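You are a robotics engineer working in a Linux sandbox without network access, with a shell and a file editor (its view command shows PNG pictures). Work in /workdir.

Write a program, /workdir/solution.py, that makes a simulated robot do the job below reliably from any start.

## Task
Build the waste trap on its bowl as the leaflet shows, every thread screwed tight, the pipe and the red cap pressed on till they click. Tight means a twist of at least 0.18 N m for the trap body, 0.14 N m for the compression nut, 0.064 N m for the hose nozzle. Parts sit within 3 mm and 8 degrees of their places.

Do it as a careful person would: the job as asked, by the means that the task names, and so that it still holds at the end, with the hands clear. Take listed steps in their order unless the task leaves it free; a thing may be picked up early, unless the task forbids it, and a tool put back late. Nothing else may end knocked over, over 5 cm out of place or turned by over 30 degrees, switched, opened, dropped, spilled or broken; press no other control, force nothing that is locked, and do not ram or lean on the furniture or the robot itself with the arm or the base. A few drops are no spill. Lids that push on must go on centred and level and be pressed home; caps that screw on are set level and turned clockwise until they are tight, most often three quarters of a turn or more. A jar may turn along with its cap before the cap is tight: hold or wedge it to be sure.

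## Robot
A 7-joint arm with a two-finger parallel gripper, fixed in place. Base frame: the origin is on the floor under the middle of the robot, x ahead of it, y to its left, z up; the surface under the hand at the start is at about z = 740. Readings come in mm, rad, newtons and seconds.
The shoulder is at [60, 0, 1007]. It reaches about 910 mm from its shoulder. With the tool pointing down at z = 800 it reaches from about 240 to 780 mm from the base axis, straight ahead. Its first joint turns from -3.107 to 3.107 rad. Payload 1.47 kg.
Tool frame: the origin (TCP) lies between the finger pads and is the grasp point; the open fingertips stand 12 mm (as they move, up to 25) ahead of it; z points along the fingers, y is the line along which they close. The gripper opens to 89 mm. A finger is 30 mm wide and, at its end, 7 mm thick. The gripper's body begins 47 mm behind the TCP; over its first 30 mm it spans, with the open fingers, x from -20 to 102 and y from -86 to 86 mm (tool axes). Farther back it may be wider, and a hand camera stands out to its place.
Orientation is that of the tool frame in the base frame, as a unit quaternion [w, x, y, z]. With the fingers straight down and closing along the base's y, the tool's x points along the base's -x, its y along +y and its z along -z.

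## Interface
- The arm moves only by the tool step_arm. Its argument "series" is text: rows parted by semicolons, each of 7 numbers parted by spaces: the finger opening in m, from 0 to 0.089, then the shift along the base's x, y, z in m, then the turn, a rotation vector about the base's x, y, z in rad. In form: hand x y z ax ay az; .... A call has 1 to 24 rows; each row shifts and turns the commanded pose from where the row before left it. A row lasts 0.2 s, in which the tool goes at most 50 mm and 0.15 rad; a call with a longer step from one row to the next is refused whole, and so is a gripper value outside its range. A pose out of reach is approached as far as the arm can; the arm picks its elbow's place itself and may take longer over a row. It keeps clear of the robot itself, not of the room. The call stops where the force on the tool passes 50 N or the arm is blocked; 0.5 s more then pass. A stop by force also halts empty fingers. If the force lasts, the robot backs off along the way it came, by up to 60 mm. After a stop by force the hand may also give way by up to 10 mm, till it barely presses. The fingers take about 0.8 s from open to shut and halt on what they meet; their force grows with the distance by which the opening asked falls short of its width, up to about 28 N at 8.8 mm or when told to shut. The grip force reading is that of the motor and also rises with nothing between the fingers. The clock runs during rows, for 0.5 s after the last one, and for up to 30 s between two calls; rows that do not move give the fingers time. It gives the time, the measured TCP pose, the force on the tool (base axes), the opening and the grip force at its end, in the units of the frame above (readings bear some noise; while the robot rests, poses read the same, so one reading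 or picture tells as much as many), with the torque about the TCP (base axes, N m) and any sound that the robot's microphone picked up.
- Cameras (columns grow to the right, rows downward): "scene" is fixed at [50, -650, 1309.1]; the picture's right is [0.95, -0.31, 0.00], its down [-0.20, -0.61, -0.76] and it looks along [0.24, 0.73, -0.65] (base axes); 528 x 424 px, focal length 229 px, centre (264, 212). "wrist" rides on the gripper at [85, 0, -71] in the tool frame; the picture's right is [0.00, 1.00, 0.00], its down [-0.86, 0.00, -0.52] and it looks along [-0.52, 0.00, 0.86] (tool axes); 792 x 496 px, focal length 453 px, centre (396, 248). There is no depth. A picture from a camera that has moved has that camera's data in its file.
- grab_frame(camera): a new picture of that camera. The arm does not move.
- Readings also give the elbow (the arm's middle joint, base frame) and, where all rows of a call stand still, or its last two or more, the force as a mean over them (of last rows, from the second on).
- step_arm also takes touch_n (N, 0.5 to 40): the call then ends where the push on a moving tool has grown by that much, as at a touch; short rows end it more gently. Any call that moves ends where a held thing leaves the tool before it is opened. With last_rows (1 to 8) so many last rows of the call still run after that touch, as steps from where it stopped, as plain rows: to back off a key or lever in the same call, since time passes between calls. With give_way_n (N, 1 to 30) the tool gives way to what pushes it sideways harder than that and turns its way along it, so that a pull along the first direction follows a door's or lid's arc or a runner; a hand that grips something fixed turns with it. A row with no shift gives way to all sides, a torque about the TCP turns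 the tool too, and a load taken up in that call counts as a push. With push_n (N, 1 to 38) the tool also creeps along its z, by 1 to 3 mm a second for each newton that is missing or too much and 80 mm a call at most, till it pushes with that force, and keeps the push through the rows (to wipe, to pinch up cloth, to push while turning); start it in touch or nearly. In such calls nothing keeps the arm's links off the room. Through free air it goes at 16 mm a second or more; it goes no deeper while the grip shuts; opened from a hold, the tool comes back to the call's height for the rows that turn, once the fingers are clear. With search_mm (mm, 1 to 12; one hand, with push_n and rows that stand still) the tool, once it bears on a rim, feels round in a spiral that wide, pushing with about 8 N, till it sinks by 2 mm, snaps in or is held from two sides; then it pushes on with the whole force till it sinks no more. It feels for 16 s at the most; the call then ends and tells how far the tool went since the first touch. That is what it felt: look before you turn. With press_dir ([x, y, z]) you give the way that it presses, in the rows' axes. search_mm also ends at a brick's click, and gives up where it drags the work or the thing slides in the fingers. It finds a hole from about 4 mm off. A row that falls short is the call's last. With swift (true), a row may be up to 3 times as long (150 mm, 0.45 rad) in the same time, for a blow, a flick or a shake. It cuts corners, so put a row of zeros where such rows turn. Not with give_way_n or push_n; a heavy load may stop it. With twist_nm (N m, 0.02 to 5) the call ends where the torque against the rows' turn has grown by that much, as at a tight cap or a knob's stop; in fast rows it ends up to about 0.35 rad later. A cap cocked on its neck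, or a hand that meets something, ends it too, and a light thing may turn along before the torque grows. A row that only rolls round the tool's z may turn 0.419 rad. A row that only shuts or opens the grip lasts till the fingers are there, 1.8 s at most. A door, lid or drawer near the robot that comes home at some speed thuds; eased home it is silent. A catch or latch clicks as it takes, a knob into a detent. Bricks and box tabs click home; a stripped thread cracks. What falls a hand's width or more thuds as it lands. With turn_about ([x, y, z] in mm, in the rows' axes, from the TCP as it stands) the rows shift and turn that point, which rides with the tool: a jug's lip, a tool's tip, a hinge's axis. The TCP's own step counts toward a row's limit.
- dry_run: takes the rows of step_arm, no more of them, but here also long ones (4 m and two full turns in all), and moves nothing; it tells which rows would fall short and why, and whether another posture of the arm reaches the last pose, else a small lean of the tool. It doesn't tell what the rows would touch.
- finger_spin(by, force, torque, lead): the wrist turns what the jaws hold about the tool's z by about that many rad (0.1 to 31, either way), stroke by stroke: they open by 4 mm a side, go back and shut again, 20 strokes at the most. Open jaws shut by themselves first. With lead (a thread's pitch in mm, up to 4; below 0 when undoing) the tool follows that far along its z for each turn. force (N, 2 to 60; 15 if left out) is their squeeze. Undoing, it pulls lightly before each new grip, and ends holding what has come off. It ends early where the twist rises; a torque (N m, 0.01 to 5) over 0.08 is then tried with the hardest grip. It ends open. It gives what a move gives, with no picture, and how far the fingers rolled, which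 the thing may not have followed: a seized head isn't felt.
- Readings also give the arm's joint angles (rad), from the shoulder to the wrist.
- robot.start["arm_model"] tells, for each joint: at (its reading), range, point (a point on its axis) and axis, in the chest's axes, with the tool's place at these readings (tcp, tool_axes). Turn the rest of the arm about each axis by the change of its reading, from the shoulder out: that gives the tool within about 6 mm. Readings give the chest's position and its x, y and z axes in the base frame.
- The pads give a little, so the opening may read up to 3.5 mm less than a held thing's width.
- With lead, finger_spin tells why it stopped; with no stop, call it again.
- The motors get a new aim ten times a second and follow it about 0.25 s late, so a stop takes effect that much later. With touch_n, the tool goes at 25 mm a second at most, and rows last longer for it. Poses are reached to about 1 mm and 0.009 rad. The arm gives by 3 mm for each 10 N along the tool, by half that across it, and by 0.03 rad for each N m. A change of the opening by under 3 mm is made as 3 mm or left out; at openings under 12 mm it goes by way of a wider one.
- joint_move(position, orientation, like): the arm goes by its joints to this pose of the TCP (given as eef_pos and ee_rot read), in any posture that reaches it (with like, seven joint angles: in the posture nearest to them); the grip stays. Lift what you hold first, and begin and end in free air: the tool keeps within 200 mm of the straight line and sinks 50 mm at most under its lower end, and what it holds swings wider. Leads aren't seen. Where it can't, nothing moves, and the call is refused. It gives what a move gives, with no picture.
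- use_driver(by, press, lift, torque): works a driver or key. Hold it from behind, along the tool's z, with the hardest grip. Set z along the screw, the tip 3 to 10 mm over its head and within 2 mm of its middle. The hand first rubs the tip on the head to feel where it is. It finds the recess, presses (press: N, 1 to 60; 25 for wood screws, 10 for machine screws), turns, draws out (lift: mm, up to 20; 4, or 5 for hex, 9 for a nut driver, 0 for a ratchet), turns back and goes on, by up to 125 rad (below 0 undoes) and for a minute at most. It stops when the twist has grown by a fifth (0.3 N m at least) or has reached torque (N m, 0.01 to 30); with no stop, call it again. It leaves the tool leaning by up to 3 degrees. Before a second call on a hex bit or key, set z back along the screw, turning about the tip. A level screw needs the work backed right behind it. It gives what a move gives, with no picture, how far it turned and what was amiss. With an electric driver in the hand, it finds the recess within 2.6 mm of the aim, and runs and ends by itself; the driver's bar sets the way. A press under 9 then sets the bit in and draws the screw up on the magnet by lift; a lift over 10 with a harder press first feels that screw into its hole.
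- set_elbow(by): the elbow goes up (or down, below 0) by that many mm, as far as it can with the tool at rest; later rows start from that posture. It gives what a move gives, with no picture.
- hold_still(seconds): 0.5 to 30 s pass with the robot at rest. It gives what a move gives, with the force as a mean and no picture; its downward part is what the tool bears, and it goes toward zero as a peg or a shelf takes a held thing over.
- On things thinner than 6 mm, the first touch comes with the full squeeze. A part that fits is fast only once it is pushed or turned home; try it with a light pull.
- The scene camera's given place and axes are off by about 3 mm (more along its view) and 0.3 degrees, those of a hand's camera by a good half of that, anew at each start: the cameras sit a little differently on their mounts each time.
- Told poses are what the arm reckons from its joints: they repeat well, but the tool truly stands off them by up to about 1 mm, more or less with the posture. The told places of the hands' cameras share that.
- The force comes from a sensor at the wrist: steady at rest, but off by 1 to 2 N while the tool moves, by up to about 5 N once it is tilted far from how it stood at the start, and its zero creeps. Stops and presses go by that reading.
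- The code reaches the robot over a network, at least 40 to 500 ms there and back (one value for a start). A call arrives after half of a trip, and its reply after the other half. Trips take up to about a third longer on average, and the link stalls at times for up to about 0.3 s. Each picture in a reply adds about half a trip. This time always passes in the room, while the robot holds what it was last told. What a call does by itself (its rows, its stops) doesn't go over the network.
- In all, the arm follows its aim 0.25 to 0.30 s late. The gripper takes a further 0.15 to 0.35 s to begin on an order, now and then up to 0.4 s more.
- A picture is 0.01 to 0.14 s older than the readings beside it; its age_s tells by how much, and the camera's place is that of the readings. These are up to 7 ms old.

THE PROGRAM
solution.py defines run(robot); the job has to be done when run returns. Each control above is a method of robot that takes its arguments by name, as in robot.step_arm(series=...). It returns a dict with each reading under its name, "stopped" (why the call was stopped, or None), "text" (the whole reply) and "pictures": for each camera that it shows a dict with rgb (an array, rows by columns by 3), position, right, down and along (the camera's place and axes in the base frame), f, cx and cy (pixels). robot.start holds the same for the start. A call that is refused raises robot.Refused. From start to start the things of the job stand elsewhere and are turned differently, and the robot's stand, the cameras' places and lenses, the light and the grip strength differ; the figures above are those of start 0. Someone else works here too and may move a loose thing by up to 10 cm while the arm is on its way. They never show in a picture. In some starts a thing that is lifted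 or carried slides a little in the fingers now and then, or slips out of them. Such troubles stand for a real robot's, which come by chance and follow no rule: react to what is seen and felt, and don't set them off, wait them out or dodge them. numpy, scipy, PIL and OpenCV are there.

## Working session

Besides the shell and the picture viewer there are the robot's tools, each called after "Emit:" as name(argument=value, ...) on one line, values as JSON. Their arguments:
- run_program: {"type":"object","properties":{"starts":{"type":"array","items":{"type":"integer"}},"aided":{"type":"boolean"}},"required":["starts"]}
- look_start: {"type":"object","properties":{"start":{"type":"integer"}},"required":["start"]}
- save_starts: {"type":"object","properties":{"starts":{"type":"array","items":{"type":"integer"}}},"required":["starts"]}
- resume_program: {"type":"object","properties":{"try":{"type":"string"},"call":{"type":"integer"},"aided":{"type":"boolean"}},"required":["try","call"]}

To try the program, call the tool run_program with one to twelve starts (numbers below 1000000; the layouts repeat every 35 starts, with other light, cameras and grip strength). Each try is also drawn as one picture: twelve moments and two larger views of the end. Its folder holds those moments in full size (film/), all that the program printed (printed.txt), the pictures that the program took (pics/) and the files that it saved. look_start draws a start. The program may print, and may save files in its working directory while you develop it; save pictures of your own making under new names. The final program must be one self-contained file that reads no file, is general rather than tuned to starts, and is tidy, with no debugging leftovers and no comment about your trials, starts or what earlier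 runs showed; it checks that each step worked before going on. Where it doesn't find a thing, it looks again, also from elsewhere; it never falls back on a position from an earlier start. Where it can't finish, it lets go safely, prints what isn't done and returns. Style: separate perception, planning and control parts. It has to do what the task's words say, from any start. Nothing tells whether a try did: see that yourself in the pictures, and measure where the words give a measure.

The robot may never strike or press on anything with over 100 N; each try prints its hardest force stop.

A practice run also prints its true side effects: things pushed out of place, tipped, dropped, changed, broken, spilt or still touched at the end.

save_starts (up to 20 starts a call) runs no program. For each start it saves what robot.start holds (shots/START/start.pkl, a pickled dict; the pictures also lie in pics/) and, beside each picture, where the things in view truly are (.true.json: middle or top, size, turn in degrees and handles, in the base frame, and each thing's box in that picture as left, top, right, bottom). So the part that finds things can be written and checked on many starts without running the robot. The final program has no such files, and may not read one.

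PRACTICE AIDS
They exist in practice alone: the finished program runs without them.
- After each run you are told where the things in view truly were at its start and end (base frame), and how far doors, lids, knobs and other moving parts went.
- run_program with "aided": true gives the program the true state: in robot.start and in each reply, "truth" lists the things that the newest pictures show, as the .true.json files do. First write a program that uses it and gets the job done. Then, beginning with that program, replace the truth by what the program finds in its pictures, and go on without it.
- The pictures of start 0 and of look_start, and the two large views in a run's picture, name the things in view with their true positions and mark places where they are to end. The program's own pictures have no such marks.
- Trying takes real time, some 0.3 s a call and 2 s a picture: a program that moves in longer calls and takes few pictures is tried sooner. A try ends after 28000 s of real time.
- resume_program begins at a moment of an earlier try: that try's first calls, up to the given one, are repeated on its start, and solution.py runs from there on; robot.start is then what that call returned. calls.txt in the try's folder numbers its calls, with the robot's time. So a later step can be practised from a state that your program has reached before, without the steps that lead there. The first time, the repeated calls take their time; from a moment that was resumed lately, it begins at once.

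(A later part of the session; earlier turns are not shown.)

```bash
cd /workdir; cat dev/src/60_job*
```

```text
# ======================================================================================
# The job
# ======================================================================================

class Scout:
    """Takes the camera to things, and keeps the world up to date with what it shows."""

    MOST_SURVEYS = 8
    NEAR, FAR = 250, 430        # distances to look from

    def __init__(self, hand):
        self.hand, self.arm, self.planner, self.world = hand, hand.arm, hand.planner, hand.world
        self.surveys = 0

    def survey(self):
        """Looks the whole table over."""
        if self.surveys == self.MOST_SURVEYS:
            raise Setback('it is nowhere on the table')
        world, pictures, tools = self.world, [], self.planner.sweep(self.surveys % 2)
        self.surveys += 1
        self.arm.set_opening(89)
        for tool, q, reached in zip(tools, *self.planner.chain.solve(tools)):
            if reached:
                if pictures or world.stand is None:
                    self.arm.go_by_joints(tool, q)
                else:
                    self.hand.travel(tool, q)
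                pictures.append(self.hand.picture())
        if not world.read_layout(pictures, self.arm.width):
            raise Setback("the bowl's stand is not to be seen")
        world.read_parts(pictures, [part for part in PARTS if part not in world.built])

    def look_at(self, target, distance, but=None):
        """Two pictures of a point, from well apart."""
        pictures = []
        for tool, q in self.planner.views(target, distance, but, self.hand.grasp is not None):
            self.hand.travel(tool, q)
            pictures.append(self.hand.picture(past_load=True))
        return pictures

    def find_stand(self):
        """Finds the stand after it has been moved."""
        for distance in (370, 430, 490):
            pictures = self.look_at(self.world.stand.p + 40 * UP, distance)
            if pictures and self.world.read_stand(pictures):
                return
        raise Setback("the bowl's stand is not to be seen")

    def locate(self, part):
        """Finds a part from close by: on the trap if it left the hand there, else on the table."""
        world = self.world
        if part not in world.perched and part in world.left and flat_distance(world.left[part].p, world.seat(part).p) < 45:
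            world.perched[part] = Pose(world.home(part).p, yawed(world.left[part].yaw - world.stand.yaw))
        pose = self.inspect(part) if part in world.perched else None
        return self.find_loose(part) if pose is None else pose

    def find_loose(self, part):
        """Looks for a part where it was, then round there, then all over the table."""
        world, distance, surveys = self.world, self.NEAR, self.surveys
        self.arm.set_opening(89)
        target = self.last_place(part)
        for _ in range(8):
            if target is None:
                if self.surveys > surveys + 1:
                    break
                self.survey()
                target, distance = self.last_place(part) if part in world.loose else None, self.NEAR
                continue
            pictures = self.look_at(target, distance, part)
            if world.stand_has_moved(pictures):
                self.find_stand()
            world.read_parts(pictures, world.moved_parts(pictures, part))
            sighting = search(part, pictures, world)
            if sighting:
                world.loose[part] = sighting.pose
                if distance == self.NEAR and flat_distance(self.last_place(part), target) < 60:
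                    world.left.pop(part, None)
                    return sighting.pose
                target, distance = self.last_place(part), self.NEAR
            else:
                world.loose.pop(part, None)
                target, distance = (target if distance == self.NEAR else None), self.FAR
        raise Setback('it is not to be seen')

    def last_place(self, part):
        if part in self.world.loose:
            return self.world.loose[part].apply(part.shape.middle)
        if part in self.world.left:
            return np.array([*self.world.left[part].apply(part.shape.middle)[:2], TABLE + 2 * SLAB])
        return None

    def confirm(self, part):
        """Looks at a part once more from the standoff."""
        pose = self.world.recheck(part, self.hand.picture())
        if pose is None:
            raise Setback('it is no longer where it was')
        return pose

    def measure_hold(self, picture):
        grasp = self.hand.grasp
        grasp.hold = read_hold(grasp.part, grasp.hold, self.arm.pose, picture)

    def inspect(self, part):
        """The pose of the part that was put on the trap, or None if it isn't there."""
        world = self.world
        self.arm.set_opening(89)
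        for _ in range(2):
            pictures = self.look_at(world.seat(part).apply(part.shape.middle), 210, part)
            if pictures and world.track_stand(pictures, [(part.shape, world.stand @ world.perched[part])]):
                world.read_yaws(pictures)
                sighting = world.read_on_trap(part, (world.stand @ world.perched.pop(part)).yaw, pictures)
                if sighting:
                    world.perched[part] = world.stand.inverse() @ sighting.pose
                return sighting and sighting.pose
            self.find_stand()
        raise Setback('the trap could not be measured')

    def sight_trap(self, part):
        """Measures the trap, with a part on it, from where the hand is."""
        picture = self.hand.picture()
        if not self.world.track_stand([picture], [(part.shape, self.world.stand @ self.world.perched[part])]):
            raise Setback('the trap has been moved')
        return picture


class Job:
    """Builds the trap, part by part."""

    TRIES = 10              # for each part
    CLICK_FORCE = 46.0      # a push fit goes home under less than this
    THUMB_FORCE = 12.0      # to press down what has no click to pass

    def __init__(self, robot):
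        self.arm, self.world = Arm(robot), World()
        self.planner = Planner(Chain(robot.start), self.world)
        self.hand = Hand(self.arm, self.planner)
        self.scout = Scout(self.hand)
        self.clicks = 0         # how many clicks had been heard when the part at hand was picked up

    def run(self):
        for part in PARTS:
            if not self.fit(part):
                break
        self.stand_clear()
        left = [part.name for part in PARTS if part not in self.world.built]
        print('Not done: ' + ', '.join(left) + '.' if left else 'The trap is built.')

    def fit(self, part):
        """Gets a part home. After a setback it goes on from how things then stand."""
        self.planner.failed.clear()
        for _ in range(self.TRIES):
            try:
                self.bring(part)
                self.finish(part)
                return True
            except Setback as setback:
                print(f'{part.name}: {setback}')
                self.recover()
        return False

    def recover(self):
        """Backs off, and sets down what the hand still holds."""
        hand, planner = self.hand, self.planner
        if self.world.stand is None:
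            return
        try:
            if hand.grasp and hand.grasp.part in self.world.perched:
                hand.let_go()
            hand.back_off()
            if hand.grasp:
                part, pose = hand.grasp.part, hand.held
                turns = [resting_turn(hand.grasp, tilts) for tilts in ([0], [part.laid, -part.laid], [np.pi])][part is INLET:]
                rests = (planner.resting_place(hand.grasp, R, planner.spots(part, pose.p)) for R in [*turns, pose.R])
                rest = next((rest for rest in rests if rest is not None), None)
                if rest is not None:
                    self.put_down(rest)
        except Setback as setback:
            print(setback)

    def stand_clear(self):
        """Leaves the hand empty and well over everything."""
        arm, hand = self.arm, self.hand
        if self.world.stand is None:
            return
        try:
            if hand.grasp:
                hand.touch_down(arm.aim.shifted(-10 * UP), 3, arm.pose.p[2] - TABLE)
                hand.let_go()
            q = self.planner.raised(arm.q, self.world.top() + 80, arm.opening, None)
            if q is not None:
                hand.go_over(self.planner.chain.forward(q)[0][0], q)
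        except Setback as setback:
            print(setback)

    # ---- from the table to the trap

    def bring(self, part):
        """Gets a part onto the trap, after turning it or fetching it nearer if need be."""
        for _ in range(4):
            if self.hand.grasp:
                return self.set_on()
            pose = self.scout.locate(part)
            if self.world.entered(part, pose):
                self.world.loose.pop(part, None)
                self.world.perched[part] = self.world.stand.inverse() @ pose
                return
            self.world.loose[part] = pose
            transfer = self.planner.transfer(part, pose, self.arm.q)
            if transfer is None:
                self.shove(part)
                continue
            self.pick(transfer.grasp)
            if transfer.rest is not None:
                self.put_down(transfer.rest)
        raise Setback('it does not come to lie as it should')

    def shove(self, part):
        """Slides a part that can't be gripped where it lies to a better place."""
        pose = self.world.loose[part]
        self.planner.failed.clear()
        stroke = self.planner.shove(part, pose, self.arm.q)
        if stroke is None:
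            raise Setback('there is no way to grip it')
        tool, shift = stroke
        self.arm.set_opening(0)
        self.hand.travel(tool.backed(STANDOFF))
        self.hand.shove(tool, shift)
        self.world.loose[part] = pose.shifted(shift)

    def pick(self, grasp):
        part, hand = grasp.part, self.hand
        self.arm.set_opening(grasp.opening)
        hand.travel(grasp.tool(self.world.loose[part]).backed(STANDOFF))
        hand.close_on(grasp, self.planner.above_floor(grasp, self.scout.confirm(part)))
        hand.lift()
        self.clicks = self.arm.clicks
        self.scout.measure_hold(hand.picture())

    def put_down(self, rest):
        hand = self.hand
        hand.travel(hand.grasp.tool(rest).shifted(30 * UP))
        self.scout.measure_hold(hand.picture())
        hand.set_down(rest)

    def hover(self):
        """Holds the part over its seat, and measures both. Gives the pose that it would have on the seat."""
        hand, world, grasp = self.hand, self.world, self.hand.grasp
        part = grasp.part
        for _ in range(5):
            pose = self.planner.over_seat(grasp)
            if pose is None:
                raise Setback('the trap is out of reach in this grasp')
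            hand.travel(grasp.tool(pose).shifted((part.mouth + HOVER) * UP))
            picture, pose = hand.picture(), world.stand.inverse() @ pose
            self.scout.measure_hold(picture)
            held = hand.held
            if not world.track_stand([picture], [(part.shape, held)]):
                self.scout.find_stand()
            elif flat_distance(held.p, (world.stand @ pose).p) < 5 and held.tilt < deg(5):
                return world.stand @ pose
        raise Setback('the trap could not be measured')

    def lower(self, seat):
        """Lowers the held part onto the trap. Gives whether it has met the trap as it should."""
        hand, grasp, part = self.hand, self.hand.grasp, self.hand.grasp.part
        if part.clicks or part.aslant and not hand.upright:
            tool = grasp.tool(seat.shifted((4 if part is INLET else max(part.thread - 2, 0)) * UP))
            entry = grasp.tool(seat.shifted(part.mouth * UP))
            if hand.touch_down(entry, 3, entry.p[2] - tool.p[2]) is not None:
                hand.press(15 if part is INLET else 6, tool.p[2] + 2)
            return self.world.entered(part, hand.held) and not self.world.stand_has_moved([hand.picture()])
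        entry = seat.shifted(part.mouth * UP)
        if grasp.by_wall:
            entry = entry.turned(turn(deg(4) * unit(np.cross(grasp.tool(entry).p - entry.p, UP))), entry.p)
        over = hand.touch_down(grasp.tool(entry), 1.5 if part.ring else 3, 7)
        return over is not None and over < (3 if part.ring else 1.5)

    def set_on(self):
        """Puts the held part on the trap, as far as this grasp takes it."""
        arm, hand, world, part = self.arm, self.hand, self.world, self.hand.grasp.part
        for _ in range(3):
            seat, height = self.hover(), arm.aim.p[2]
            if self.lower(seat):
                pose = world.stand.inverse() @ hand.held
                if part.ring:
                    hand.let_go()
                if not (part.ring and hand.grasp):
                    world.perched[part] = pose
                    return
            arm.shift((height - arm.aim.p[2]) * UP, 4)
        raise Setback('it does not go on')

    # ---- home

    def finish(self, part):
        """Takes the part that sits on the trap home, and checks the result."""
        world = self.world
        (self.screw_home if part.thread else self.press_home)(part)
        world.perched[part] = world.home(part)
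        seen = self.scout.inspect(part)
        if seen is None:
            raise Setback('it is not on the trap')
        miss = world.seat(part).inverse() @ seen
        if np.linalg.norm(miss.p) > 2.5 or miss.tilt > deg(6):
            raise Setback('it does not sit as it should')
        if part.keyed and abs(miss.yaw - part.lead_in) > deg(4.5 if part.thread else 7):
            if part.thread:
                self.planner.overrun -= np.clip(miss.yaw - part.lead_in, -deg(6), deg(6)) / 2
                self.regrasp(part)
                self.hand.unscrew()
            raise Setback('it does not face as it should')
        del world.perched[part]
        world.built[part] = world.home(part) @ Pose(R=yawed(miss.yaw * part.keyed))

    def regrasp(self, part, roll=0.0):
        """Takes the part that sits on the trap from straight above, with room for a roll."""
        arm, hand, world, (radius, height) = self.arm, self.hand, self.world, part.grip
        hand.let_go()
        opening, pose = 2 * radius + Hand.REGRIP, Pose(world.perched[part].p, yawed(world.perched[part].yaw))
        tool = self.planner.from_above(part, opening, world.stand @ pose, height, roll)
        if tool is None:
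            raise Setback('the trap is out of reach')
        arm.set_opening(opening)
        hand.travel(tool.backed(STANDOFF))
        grasp = Grasp(part, tool.inverse() @ world.stand @ pose, 2 * radius, opening)
        picture = self.scout.sight_trap(part)
        seen = refine(part.shape, world.stand @ pose, [picture], SEATED, (7, 5, 3, 2, 1.5))[0]
        hand.close_on(grasp, Pose(seen.p, yawed(seen.yaw if part.keyed else (world.stand @ pose).yaw)))

    def screw_home(self, part):
        """Screws a part tight. One that has only just been set on has all its thread to go; else its height tells."""
        arm, hand, world = self.arm, self.hand, self.world
        height = min(world.perched[part].p[2] - world.home(part).p[2], part.thread)
        free = THREAD_ANGLE - 0.45 if hand.grasp else THREAD_ANGLE * max(height - 1.5, 0) / part.thread
        if hand.grasp is None or not hand.upright:
            self.regrasp(part)
        hand.press(3, arm.pose.p[2] - 4)
        if not hand.screw(free):
            raise Setback('it did not come tight')
        hand.let_go()

    def face(self, part):
        """Turns a part that sits loosely on the trap to its mark. It springs back a little when it is let go."""
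        hand, world = self.hand, self.world
        for _ in range(4):
            seen = self.scout.inspect(part)
            if seen is None or not world.entered(part, seen):
                raise Setback('it is not on the trap')
            roll = wrap(seen.yaw - world.seat(part).yaw)
            if abs(roll) < deg(2):
                return
            self.regrasp(part, roll)
            hand.turn_by(wrap(hand.held.yaw - world.seat(part).yaw) + np.sign(roll) * deg(1.5), 0.1, hand.held.p, 0, twist_nm=0.5)
            world.perched[part] = world.stand.inverse() @ hand.held
            hand.let_go()
        if abs(roll) > deg(5):
            raise Setback('it does not turn')

    def press_home(self, part):
        """Presses a part down: a push fit till it clicks, and a ring till it lies flat."""
        arm = self.arm
        self.hand.let_go()
        if part.keyed and arm.clicks == self.clicks:
            self.face(part)
        if part.clicks:
            wanted = self.CLICK_FORCE if arm.clicks == self.clicks else self.THUMB_FORCE
            force, _ = self.thumb(part, wanted)
            if arm.clicks == self.clicks and force < wanted - 2:
                raise Setback('it did not click')
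        elif not any(self.thumb(part, self.THUMB_FORCE, across)[1] < 2
                     for across in heading(bearing(arm.pose.R[:, 1]) + deg([0, 90, 45, 135]))):
            raise Setback('it does not go down')

    def thumb(self, part, force, across=None):
        """Presses the part on the trap down with the fingertips, unless it is felt to lie flat already.

        Gives the force, and how far over its seat it then is.
        """
        arm, hand, world = self.arm, self.hand, self.world
        planned, (opening, height) = world.seat(part), part.thumb
        tool = self.planner.from_above(part, opening, planned, height, across=across)
        if tool is None:
            raise Setback('the trap is out of reach')
        arm.set_opening(opening)
        hand.travel(tool.backed(30))
        self.scout.sight_trap(part)
        tool = tool.shifted(world.seat(part).p - planned.p)
        over = hand.touch_down(tool, 2, 6)
        if over is None or part.clicks and over > 0.6 * part.mouth:
            raise Setback('the fingers did not meet it where they should')
        force = hand.press(force, tool.p[2] - 10, till_click=part.clicks) if part.clicks or over > 1 else 0
        over = arm.pose.p[2] - tool.p[2]
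        hand.withdraw(30)
        return force, over


def run(robot):
    Job(robot).run()
```

```bash
cd /workdir; cat dev/src/40_plan*
```

```text
@dataclass
class Grasp:
    part: Part
    hold: Pose          # the part in the tool frame
    width: float        # the opening at which the pads meet it
    opening: float      # the opening to come and go with

    @property
    def by_wall(self):
        return self.part.by_wall(self.width)

    def tool(self, pose):
        return pose @ self.hold.inverse()


@dataclass
class Transfer:
    grasp: Grasp
    rest: Pose = None   # where the part is set down on the table; None if it goes onto the trap


def lowest_corner(R, offsets, width):
    """The height of the fingers' lowest corner over the point that they hold, which lies at offsets from their tips."""
    return -offsets @ R[2] - 15 * abs(R[2, 0]) - (width / 2 + 11) * abs(R[2, 1])


def between_pads(offsets, points, margin):
    """How many of some points lie between the pads, for each offset of their origin from the fingertips."""
    x, _, z = np.moveaxis(offsets[:, None] + points, -1, 0)
    return np.sum((np.abs(x) < 15 + margin) & (z < margin) & (z > -34), 1)


def pinches(part, pose, outward, tilts=None, aslant=True):
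    """Ways to grip a rigid part across its axis: tool poses, widths and costs.

    With tilts, the part is to be set down on the table at one of them; without, it is to go onto the trap.
    The hand is then to stand upright, unless it may be aslant.
    """
    across = np.cross(UP, pose.axis if abs(pose.axis[2]) < 0.99 else outward)
    across = unit(across - pose.axis * (across @ pose.axis))
    frames = np.column_stack([np.cross(across, pose.axis), across, pose.axis]) @ yawed(deg(np.arange(0, 360, 15)))
    drums, floor = part.shape.pieces[0].drums, pose.apply(part.shape.cloud(6))[:, 2].min()
    widest, slants = drums[:, 0].max(), deg(np.arange(-70, 71, 10) if aslant else [0])
    drums = drums[drums[:, 2] - drums[:, 1] > 9] if tilts else drums[drums[:, 0] == part.grip[0]]
    offsets = np.array(list(itertools.product(np.arange(-12, 12.1, 1.5), [0], -np.arange(1.5, 25, 1.5))))
    found = []
    for (radius, low, high), tilt, slant in itertools.product(drums, tilts or [0], slants):
        held, lying, count = pitched(slant - tilt) @ DOWN, abs(np.sin(tilt)) > 0.5, (high - low) // 25 + 1
        wider = np.array([[side * np.sqrt(r ** 2 - radius ** 2), 0, z] for r, a, b in part.shape.pieces[0].drums if r > radius + 0.3
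                          for side in (-1, 0, 1) for z in np.linspace(a, b, 6)]).reshape(-1, 3)
        turns = frames @ held
        turns = turns[(turns[:, 2, 2] < -0.3) & (np.abs(turns[:, 2, 1]) < 0.55)]
        turns = turns[np.abs(turns[:, :, 1] @ pose.R[:, 0]) > 0.9] if part.keyed and lying else turns
        for site in low + (high - low) * (np.arange(count) + 0.5) / count:
            contact = between_pads(offsets, np.outer(np.arange(low + 0.5, high) - site, held[2]), -0.7)
            free = between_pads(offsets, (wider - site * UP) @ held, 1.5) == 0
            costs = np.where(free & (contact >= 6), 0.06 * np.maximum(14 - contact, 0), np.inf) + slant ** 2 * (1 if tilts else 2)
            costs += 0.01 * np.abs(offsets[:, 0]) + 0.004 * np.abs(offsets[:, 2] + 9) + 0.004 * abs(site - part.shape.height / 2)
            if tilts:
                under = widest if lying else part.shape.height - site if tilt else site
                drop = np.maximum(-under - lowest_corner(pitched(slant) @ DOWN, offsets, 0), 0)
                costs += np.where(drop < (0.4 * MOST_DROP if lying else MOST_DROP), 0.05 * drop, np.inf) + 0.01 * (widest - radius)
            centre = pose.p + site * pose.axis
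            for R in turns:
                clear = centre[2] + lowest_corner(R, offsets, 2 * radius) > floor + 1.4
                left = np.where(clear, costs + angle_between(R[:, 2], -UP) ** 2, np.inf)
                for _ in range(5):
                    if np.isfinite(left.min()):
                        offset = offsets[left.argmin()]
                        found.append((centre - R @ (offset + fingertip(2 * radius) * UP), R, 2 * radius, left.min()))
                        left[np.linalg.norm(offsets - offset, axis=1) < 4] = np.inf
    p, R, widths, costs = map(np.array, zip(*found)) if found else np.zeros((4, 0))
    return Pose(p, R), widths, costs


def level_pinches(centre, across, width, banks=(0,)):
    """Ways to grip something with the fingers side by side, or banked to one side, and the hand at any slant."""
    across = unit(across * [1, 1, 0])
    frame = np.column_stack([np.cross(across, UP), across, UP])
    banks, slants, flips, depths = (a.ravel() for a in np.meshgrid(banks, deg(np.arange(-60, 61, 10)), (0, np.pi), (-4, 2, 8)))
    turns = frame @ turn(np.outer(banks, X)) @ pitched(slants) @ DOWN @ yawed(flips)
    tools = Pose(centre - turns[:, :, 2] * (fingertip(width) - depths)[:, None], turns)
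    return tools, np.full(len(tools), width), slants ** 2 + banks ** 2 - 0.03 * depths


def fetching_pinches(part, pose):
    """Yields ways to grip a lying part that serve only to fetch it nearer: by its two ends, or by its side branch."""
    if part.shape.height < 75:
        yield level_pinches(pose.p + pose.axis * part.shape.height / 2, pose.axis, part.shape.height)
    if part.keyed:
        piece = part.shape.pieces[-1]
        (radius, low, high), branch = max(piece.drums, key=lambda drum: drum[0]), pose @ piece.frame
        yield level_pinches(branch.p + branch.axis * (low + high) / 2, np.cross(UP, branch.axis), 2 * radius,
                            deg(np.arange(-30, 31, 10)))


def all_round(pose, tools):
    """Tool poses given in a ring's frame, repeated at every turn about its axis."""
    return Pose.stack([pose @ Pose(R=yawed(yaw)) @ tool for tool in tools for yaw in deg(np.arange(0, 360, 15))])


def ring_grips(part, pose):
    """Ways to take a ring: by its wall with one finger inside it, or across if it is stiff enough while on its peg."""
    if part.grip and on_peg(pose):
        width = 2 * part.grip[0]
        tools = all_round(pose, [Pose((part.grip[1] + fingertip(width)) * UP, DOWN)])
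        return tools, np.full(len(tools), width), np.zeros(len(tools))
    inner, outer = part.wall
    chord = np.sqrt(inner ** 2 - 15 ** 2)       # where the inner pad's corners meet the wall
    width, tools, costs = outer - chord, [], []
    ways = [(part.lean, BOSS + 0.6)] if on_peg(pose) else itertools.product(deg([0, 11, 22]), (0.6, 1.6, 2.6))
    for lean, height in ways:
        R = turn(-lean * X) @ DOWN
        tip = np.array([0, chord + 0.4, height]) - R @ [0, 0.85 - width / 2, fingertip(width)]
        tools += [Pose(tip, R), Pose(tip, R @ yawed(np.pi))]
        costs.append(0.5 * lean + 0.3 * height)
    tools = all_round(pose, tools)
    return tools, np.full(len(tools), width), np.repeat(costs, len(tools) // len(costs))


def on_peg(pose):
    return abs(pose.p[2] - TABLE - PEG) < 2.5 and pose.tilt < deg(8)


def resting_turn(grasp, tilts):
    """The rotation of a held part, but for its yaw, that has its axis at one of some tilts and the hand most upright."""
    hold = grasp.hold
    R = pitched(min(wrap(np.array(tilts) + np.arctan2(hold.axis[0], -hold.axis[2])), key=abs)) @ DOWN @ hold.R
    return swing(R[:, 2], UP) @ R if grasp.part.ring else R


class Relief:
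    """The heights of things on a grid over the table, each widened by two cells."""

    CELL, COUNT = 9.0, 280

    def __init__(self, things):
        heights = np.full((self.COUNT, self.COUNT), TABLE)
        for shape, pose in things:
            points = pose.apply(shape.cloud(6))
            np.maximum.at(heights, self.cells(points), points[:, 2])
        self.heights = ndimage.maximum_filter(heights, 5)

    def cells(self, points):
        return tuple(np.moveaxis(np.clip(points[..., :2] / self.CELL + self.COUNT / 2, 0, self.COUNT - 1).astype(int), -1, 0))

    def under(self, points):
        return self.heights[self.cells(points)]


MOST_DROP = 10.0        # how far over the table a part may be let go when the fingers reach lower than it
WALL_SQUEEZE = 5.5      # how much narrower than a ring's wall the fingers are told to shut
WALL_SLACK = 5.5        # how much wider than a ring's wall the fingers come
SLACKS = (14, 4), (8, 1)    # how much wider than a rigid part they come, and the room they need then
STANDOFF = 50.0         # how far from a grasp the hand stops to look
HOVER = 22.0            # how far over the trap a part waits while both are measured
HEADROOM = 20.0         # how far over other things a part is carried
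PITFALLS = {SPOUT: INLET, PLUG: INLET, GASKET: SPOUT}      # parts that would be lost in another, or caught round it, if they fell on it


class Planner:
    """Chooses views, routes, grasps and resting places that the arm can reach without touching anything."""

    def __init__(self, chain, world):
        self.chain, self.world = chain, world
        self.failed = []        # tool poses from which a grip went wrong
        self.overrun = deg(5)   # how far past the yaw at which it was set on the trap body comes tight

    def outward(self, point):
        return heading(bearing(point - self.chain.shoulder))

    # ---- reach and clearance

    def reach(self, tools, then=()):
        """Postures for tool poses and what each costs; infinite where they, or the poses that follow, fail."""
        q, reached = self.chain.solve(tools)
        points = self.chain.forward(q)[1]
        room = self.arm_room(q)
        for later in then:
            later_q, later_reached = self.chain.solve(later, q, rounds=12)
            reached, room = reached & later_reached, np.minimum(room, self.arm_room(later_q))
        for failed in self.failed:
            reached &= (np.linalg.norm(tools.p - failed.p, axis=1) > 70) | (np.einsum('nij,ij->n', tools.R, failed.R) < 2.85)
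        strain = 0.02 * q[:, 6] ** 2 + 0.1 * q[:, 4] ** 2 + 0.5 * np.maximum(0.3 - np.abs(q[:, 5]), 0)
        strain += 5 * np.maximum(self.chain.stretch(points) - 0.95, 0) + 0.01 * np.maximum(25 - room, 0)
        return q, np.where(reached & (np.abs(q[:, 6]) < 2.75) & (room > 0), strain, np.inf)

    def arm_room(self, q):
        """The room round the forearm and the wrist, whose housing stands out along the sixth axis."""
        _, joints, axes = self.chain.forward(q)
        shares = np.linspace(0, 1, 6)[:, None]
        lines = [(joints[:, 3], joints[:, 4]), (joints[:, 4] - 40 * axes[:, 5], joints[:, 4] + 40 * axes[:, 5])]
        points = np.concatenate([a[:, None] * (1 - shares) + b[:, None] * shares for a, b in lines], 1)
        return np.minimum(clearance(points, self.world.obstacles(), 120.0) - 78, points[..., 2].min(1) - TABLE - 68)

    def hand_room(self, tools, opening, but=None, extra=()):
        """The room round the hand: to the table and the slabs under it, and to all else."""
        world, things = self.world, self.world.obstacles(but) + list(extra)
        digits, palm = tools.apply(fingers(round(opening)).cloud(6)), tools.apply(PALM.cloud(14))
        below = [np.minimum(clearance(points, world.slabs(), 15.0), points[..., 2].min(1) - TABLE) for points in (digits, palm)]
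        return np.minimum(below[0], below[1] - 8), np.minimum(clearance(digits, things, 25.0), clearance(palm, things, 30.0) - 5)

    # ---- routes

    @staticmethod
    def bulk(opening, grasp):
        """Points all over the hand and what it holds, in the tool frame."""
        load = [grasp.hold.apply(grasp.part.shape.cloud(8))] if grasp else []
        return np.vstack([fingers(round(opening)).cloud(10), PALM.cloud(20), *load])

    def raised(self, q, height, opening, grasp, back=0.0):
        """A posture over the given one with everything above a height, drawn in as far as reach demands."""
        tool = self.chain.forward(q)[0][0].backed(back)
        rise = max(height - tool.apply(self.bulk(opening, grasp))[:, 2].min(), 0)
        if rise + back < 3:
            return q
        options = tool.shifted(rise * UP - np.outer([0, 30, -40, 60, -80, 100, 150], self.outward(tool.p)))
        postures, reached = self.chain.solve(options, q)
        return postures[reached.argmax()] if reached.any() else None

    def legs(self, start, goal):
        """Postures that split a joint move till the tool neither sags nor strays far from the straight line."""
        points = self.chain.forward(np.linspace(start, goal, 9))[0].p
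        sag = points[[0, -1], 2].min() - points[:, 2].min()
        if sag < 25 and np.linalg.norm(points - np.linspace(points[0], points[-1], 9), axis=1).max() < 120:
            return [goal]
        return self.legs(start, (start + goal) / 2) + self.legs((start + goal) / 2, goal)

    def route(self, start, goal, opening, grasp):
        """Postures that lead from one posture to another over everything on the table, or None."""
        def routes():
            if flat_distance(*self.chain.forward([start, goal])[0].p) < 45:
                yield [goal]
            for extra, back in itertools.product((0, 60, 120, 200, 280), (0, 80)):
                vias = [self.raised(q, self.world.top() + 30 + extra, opening, grasp, back) for q in (start, goal)]
                if all(via is not None for via in vias):
                    yield [via for via, q in zip(vias, (start, goal)) if via is not q] + [goal]

        for route in routes():
            ends = list(zip([start] + route, route))
            postures = np.concatenate([np.linspace(a, b, 4 + int(np.abs(b - a).max() / 0.06)) for a, b in ends])
            path = self.chain.forward(postures)[0]
            room = np.minimum(*self.hand_room(path, opening))
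            if grasp:
                load = (path @ grasp.hold).apply(grasp.part.shape.cloud(8))
                room = np.minimum(room, clearance(load, self.world.obstacles() + self.world.slabs()))
            arm_room = self.arm_room(postures)
            if room.min() > min(6, room[0] - 2, room[-1] - 2) and arm_room.min() > min(-10, arm_room[0] - 5):
                return [posture for a, b in ends for posture in self.legs(a, b)]
        return None

    def low_way(self, start, start_q, goal, goal_q, grasp):
        """Tool poses that carry a part low over everything, well inside the table's edges and past its pitfall, or None."""
        world, part = self.world, grasp.part
        count = 3 + int(max(flat_distance(start.p, goal.p) / 20, np.abs(goal_q - start_q).max() / 0.08))
        seeds, steps = np.linspace(start_q, goal_q, count), np.arange(count)
        turns = np.concatenate([[start.R], self.chain.forward(seeds[1:-1])[0].R, [goal.R]])
        middle, shares = grasp.hold.apply(part.shape.middle), steps[:, None] / (count - 1)
        a, b = start.apply(middle), goal.apply(middle)
        relief, bulk = Relief(world.obstacles(part) + world.slabs()), self.bulk(grasp.width, grasp)
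        best, least = None, np.inf
        for bow in (0, 0.6, -0.6, 1.4, -1.4):
            track = a + shares * (b - a) + bow * shares * (1 - shares) * np.cross(UP, b - a)
            points = Pose(track - turns @ middle, turns).apply(bulk)
< truncated lines 267-322 >
    def sound_grasps(self, part, pose, tools, widths, slack, margin):
        """For each tool pose, what gripping the part there costs; infinite if it can't be done."""
        cost = self.reach(tools.backed(STANDOFF), (tools, tools.shifted(40 * UP)))[1]
        for width in np.unique(widths):
            for opening, back, own in ((width, 0, -0.3), (width + slack, 0, 1.5), (width + slack, 18, 1.5),
                                       (width + slack, STANDOFF, 4)):
                some = np.flatnonzero((widths == width) & np.isfinite(cost))
                if not len(some):
                    break
                at = tools[some].backed(back)
                points = at.apply(np.vstack([fingers(round(opening + 1)).cloud(6), PALM.cloud(14)]))
                if part.ring and on_peg(pose):
                    good = clearance(points, self.world.covers(part), 10.0) > margin
                elif part.ring:
                    below, beside = self.hand_room(at, opening, part)
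                    good = (below > -1) & (beside > -0.5)
                    cost[some] += 0.05 * (np.maximum(8 - beside, 0) + np.maximum(4 - below, 0))
                else:
                    good = clearance(points, [(part.shape, pose)], 5.0) > own
                    below, beside = self.hand_room(at[good], opening, part)
                    good[good] = (below > 1.2) & (beside > margin)
                cost[some[~good]] = np.inf
        return cost

    def grasps(self, part, pose, tools, widths, costs):
        """Yields sound grasps out of those given, the cheap ones and those with more room first."""
        order = np.argsort(costs)
        for slack, margin in [(WALL_SLACK, 1.5)] if part.by_wall(widths.max(initial=0)) else SLACKS:
            seen = set()
            for first in range(0, len(order), 100):
                some = np.array([k for k in order[first:first + 100] if tools.R[k].round(2).tobytes() not in seen])
                if not len(some):
                    continue
                total = costs[some] + self.sound_grasps(part, pose, tools[some], widths[some], slack, margin)
                for k in some[np.argsort(total)][:np.isfinite(total).sum()]:
                    if tools.R[k].round(2).tobytes() not in seen:
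                        seen.add(tools.R[k].round(2).tobytes())
                        yield Grasp(part, tools[k].inverse() @ pose, widths[k], widths[k] + slack)

    def over_seat(self, grasp):
        """The best pose in which to set a held part on the trap, at its seat's height, or None.

        The camera has to have the trap in view. The pipe may go in at another yaw, since it can be turned afterwards.
        """
        part, seat = grasp.part, self.world.seat(grasp.part)
        _, down, along = CAMERA.local(grasp.hold.apply(-(HOVER + 10) * UP))
        if abs(down) > 0.5 * along:
            return None
        yaws = np.array([part.lead_in + self.overrun]) if part is TRAP else deg(np.arange(-180, 180, 15))
        poses = seat @ Pose(np.zeros((len(yaws), 3)), yawed(yaws))
        tools = grasp.tool(poses)
        cost = self.reach(tools.shifted((part.mouth + HOVER) * UP), [tools])[1]
        room = self.hand_room(tools.shifted((part.mouth + 7 if part.ring else 3 * part.clicks) * UP), grasp.opening, part)[1]
        cost += np.where(room > (-10 if grasp.by_wall else 0.5), 0.03 * np.maximum(10 - room, 0), np.inf)
        cost += (0.2 * (yaws != 0) + 0.05 * np.abs(yaws)) * part.keyed
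        return poses[cost.argmin()] if np.isfinite(cost.min()) else None

    def from_above(self, part, opening, pose, height, roll=0.0, across=None):
        """The best tool pose straight over a part on the trap, with the fingertips at a height over its foot, or None.

        It leaves room to turn the part clockwise by a roll, and has the fingers across a direction if it can.
        """
        tools = Pose(np.tile(pose.p + (height + fingertip(opening)) * UP, (24, 1)), yawed(deg(np.arange(0, 360, 15))) @ DOWN)
        own = [(Shape(*part.shape.pieces[1:]), pose)] if part.keyed else []
        room = np.minimum(self.hand_room(tools, opening, part, own)[1], 12)
        q, cost = self.reach(tools.backed(STANDOFF), [tools])
        cost += 0.05 * (room.max() - room) + np.where(np.abs(q[:, 6] + roll) < 2.75, 0, np.inf)
        cost += 0 if across is None else 0.5 * (tools.R[:, :, 0] @ across) ** 2
        for share in (1 / 3, 2 / 3, 1):
            cost += 0.1 * (12 - clearance(Pose(tools.p, yawed(-share * roll) @ tools.R).apply(PALM.cloud(14)), self.world.leaflet, 12.0))
        return tools[cost.argmin()] if np.isfinite(cost.min()) else None

    def above_floor(self, grasp, pose):
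        """A part's pose, raised as far as the fingers need to stay off the table."""
        below = self.hand_room(Pose.stack([grasp.tool(pose)]), grasp.opening, grasp.part)[0][0]
        return pose if grasp.part.ring else pose.shifted(max(1.2 - below, 0) * UP)

    def free_roll(self, tool, q, grasp, limit):
        """The range of the last joint over which the hand can turn without touching anything."""
        rolls = np.linspace(-limit, limit, 59)
        tools = Pose(np.tile(tool.p - grasp.part.thread * UP, (len(rolls), 1)), yawed(q[6] - rolls) @ tool.R)
        palms = tools.apply(PALM.cloud(14))
        barred = rolls[clearance(palms, self.world.obstacles(grasp.part)) < 12]
        return max([-limit, *barred[barred < q[6]] + 0.1]), min([limit, *barred[barred > q[6]] - 0.1])

    def rate_places(self, part, points):
        """How good places are to grip a part at (roomy, easy to reach, far from edges), and whether it can be set down there."""
        world, inside = self.world, inside_by(self.world.outline, points)
        level = np.minimum(inside - 25, world.from_slab_edges(points))
        room = clearance(points[:, None] + np.outer([10, 40, 80], UP), world.obstacles(part), 200.0)
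        merit = np.minimum(room, 120) + np.minimum(level, part.shape.radius + 30)
        merit += 0.3 * (np.minimum(inside, 180) + np.minimum(flat_distance(points, world.stand.p), 230))
        need = np.minimum(part.shape.radius + 15, 45)
        return merit - 0.25 * np.abs(flat_distance(points, self.chain.shoulder) - 510), (level > need - 10) & (room > need)

    def spots(self, part, origin):
        """Places to set a part down; first the good ones that are near an origin and the trap."""
        radii, angles = (a.ravel() for a in np.meshgrid(np.arange(380, 641, 20), deg(np.arange(-70, 131, 2))))
        points = self.chain.shoulder * [1, 1, 0] + radii[:, None] * heading(angles)
        points[:, 2] = self.world.floor(points)
        merit, fit = self.rate_places(part, points)
        merit = np.where(fit, merit - 0.06 * (flat_distance(points, self.world.stand.p) + flat_distance(points, origin)), -np.inf)
        found = []
        while np.isfinite(merit.max()) and len(found) < 12:
            found.append(points[merit.argmax()])
            merit[flat_distance(points, found[-1]) < 40] = -np.inf
        return np.array(found).reshape(-1, 3)

    def resting_place(self, grasp, R, spots):
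        """The best pose in which to set a held part down, at some yaw of a rotation, or None."""
        world, shape = self.world, grasp.part.shape
        R = yawed(deg(np.arange(0, 360, 20))) @ R
        ranks, R = np.repeat(np.arange(len(spots)), len(R)), np.tile(R, (len(spots), 1, 1))
        poses = Pose(spots[ranks] - (R @ shape.middle) * [1, 1, 0] - np.min(R[:, 2] @ shape.cloud(8).T, 1)[:, None] * UP, R)
        points = poses.apply(shape.cloud(8))
        feet = points[:, points[0, :, 2] < points[0, :, 2].min() + SLAB + 1] if len(points) else points
        good = np.all((world.floor(feet) == spots[ranks, 2:]) & (world.from_slab_edges(feet) > 4), 1)
        good &= clearance(points, world.obstacles(grasp.part), 10.0) > 8
        if not good.any():
            return None
        poses, tools = poses[good], grasp.tool(poses[good])
        cost = self.reach(tools.shifted(30 * UP), (tools, tools.backed(STANDOFF)))[1]
        cost += 0.03 * ranks[good] + 0.6 * np.sum(poses.axis * self.outward(poses.p), 1)
        for k in np.argsort(cost)[:np.isfinite(cost).sum()]:
            drop = max(world.floor(poses.p[k]) - tools[k].apply(fingers(round(grasp.opening)).cloud(6))[:, 2].min(), 0)
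            below, beside = self.hand_room(tools[[k]].shifted(drop * UP), grasp.opening, grasp.part)
            if beside > 8 and below > -1 and drop < MOST_DROP + 1:
                return poses[k]
        return None

    def approachable(self, grasp, pose, start):
        """Whether a route leads from a posture to the standoff of a grasp."""
        q = self.chain.solve(Pose.stack([grasp.tool(pose).backed(STANDOFF)]))[0][0]
        return self.route(start, q, grasp.opening, None) is not None

    def way_up(self, grasp, pose):
        """The shift by which to take a part up: along its peg, aslant out from under the trap, or else straight up."""
        part, tool, tower = grasp.part, grasp.tool(pose), self.world.tower()
        if part is INLET and pose.tilt < deg(20):
            return 40 * pose.axis
        shifts = np.vstack([25 * UP, 30 * UP + 50 * heading(deg(np.arange(0, 360, 30)))])
        bulk, points = tool.apply(self.bulk(grasp.width, grasp)), pose.apply(part.shape.cloud(8))
        if np.min(points[:, 2] - self.world.floor(points)) > 4 or clearance(bulk + shifts[0], tower) > 12:
            return shifts[0]
        rooms = [clearance(bulk + share * shifts[:, None], self.world.obstacles(part), 20.0) for share in (0.15, 0.3, 0.6, 1)]
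        merit = 4 * np.minimum(np.min(rooms, 0), 3) + rooms[-1] - self.reach(tool.shifted(shifts))[1]
        return shifts[merit.argmax()]

    def goes_low(self, grasp, pose, rest):
        """Whether a part can be carried to a resting place without being raised high."""
        ends = Pose.stack([grasp.tool(pose).shifted(self.way_up(grasp, pose)), grasp.tool(rest).shifted(30 * UP)])
        q = self.chain.solve(ends)[0]
        return self.low_way(ends[0], q[0], ends[1], q[1], grasp) is not None

    def transfer(self, part, pose, start):
        """What to do next with a loose part: onto the trap if that can be done, else a step toward it. None if neither."""
        spots, high = self.spots(part, pose.p), []
        for grasp, R in self.moves(part, pose):
            end = self.over_seat(grasp) if R is None else self.resting_place(grasp, R, spots)
            if end is not None and self.approachable(grasp, pose, start):
                if R is None or self.goes_low(grasp, pose, end):
                    return Transfer(grasp, None if R is None else end)
                high.append(Transfer(grasp, end))
                if len(high) == 12:
                    break
        return high[0] if high else None

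    def moves(self, part, pose):
        """Yields grasps, each with the rotation in which to set the part down, or None to take it to the trap.

        The best is to take it there with the hand upright, if need be after standing it up. Then come taking it
        there aslant, laying it on its side, and merely fetching it nearer.
        """
        def moved(tilts, aslant):
            ways = ring_grips(part, pose) if part.ring else pinches(part, pose, self.outward(pose.p), tilts, aslant)
            for grasp in itertools.islice(self.grasps(part, pose, *ways), 40):
                yield grasp, tilts and resting_turn(grasp, tilts)

        if part is not INLET:
            yield from moved(None, False)
            yield from moved([0], True)
        if part.aslant:
            yield from moved(None, True)
        if not part.ring:
            yield from moved([part.laid, -part.laid], True)
            yield from moved([np.pi], True) if pose.axis[2] < -0.9 else ()
            for ways in fetching_pinches(part, pose) if abs(pose.axis[2]) < 0.3 else ():
                yield from ((grasp, pose.R) for grasp in self.grasps(part, pose, *ways))

    # ---- shoves

    def slides(self, part, pose):
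        """Shifts by which a part can slide over the table or down off a slab, the one to the best place first."""
        world, points, things = self.world, pose.apply(part.shape.cloud(6)), self.world.obstacles(part)
        if np.min(points[:, 2] - world.floor(points)) > 4:
            return []
        shifts = np.concatenate([length * heading(deg(np.arange(0, 360, 20))) for length in (35, 60, 85)])
        swept = np.concatenate([points + share * shifts[:, None] for share in np.linspace(0.1, 1, 10)], 1)
        free = clearance(swept, things) > min(clearance(points, things), 2) - 1
        free &= np.min(swept[..., 2] - world.floor(swept.reshape(-1, 3)).reshape(swept.shape[:2]), 1) > -5
        places = np.append(pose.apply(part.shape.middle)[:2], points[:, 2].min()) + np.vstack([shifts, np.zeros(3)])
        merit = self.rate_places(part, places)[0]
        free &= (merit[:-1] > merit[-1] + 5) & (inside_by(world.outline, places[:-1]) > 40)
        return shifts[free][np.argsort(-merit[:-1][free])]

    def shove(self, part, pose, start):
        """How to slide a part that can't be gripped where it lies: a pose for the shut fingers, and their shift. None if there is none.

        The fingertips go down to the floor behind it, or inside a ring.
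        """
        points = pose.apply(part.shape.cloud(4))
        foot = np.append(pose.apply(part.shape.middle)[:2], points[:, 2].min() + 1)
        yaws, slants, leads = (a.ravel() for a in np.meshgrid(deg(np.arange(0, 360, 30)), deg(np.arange(-45, 46, 15)),
                                                              np.arange(-part.shape.radius - 20, 12, 4)))
        for shift in self.slides(part, pose):
            way, turns = unit(shift), yawed(bearing(shift) + yaws) @ pitched(slants) @ DOWN
            corners = np.outer(-15 * np.sign(turns[:, 2, 0].round(2)), X) + fingertip(0) * UP
            tools = Pose(foot + np.outer(leads, way) - np.einsum('nij,nj->ni', turns, corners), turns)
            gaps = [fingers(0).distance(at.inverse().apply(points)).min(1) for at in (tools, tools.backed(8), tools.shifted(7 * way))]
            some = np.flatnonzero((gaps[0] > 2.5) & (gaps[1] > 2.5) & (gaps[2] < 0))
            if not len(some):
                continue
            tools = tools[some]
            stations = [tools, tools.backed(18), tools.shifted(shift / 2), tools.shifted(shift), tools.shifted(shift).backed(STANDOFF)]
            q, cost = self.reach(tools.backed(STANDOFF), stations)
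            cost += slants[some] ** 2 + 0.5 * np.abs(np.cos(yaws[some])) * (leads[some] < -10)
            for at in stations:
                below, beside = self.hand_room(at, 0, part)
                cost += np.where((below > 0) & (beside > 1), 0.03 * np.maximum(8 - beside, 0), np.inf)
            for k in np.argsort(cost)[:min(np.isfinite(cost).sum(), 3)]:
                if self.route(start, q[k], 0, None) is not None:
                    return tools[k], shift
        return None
```

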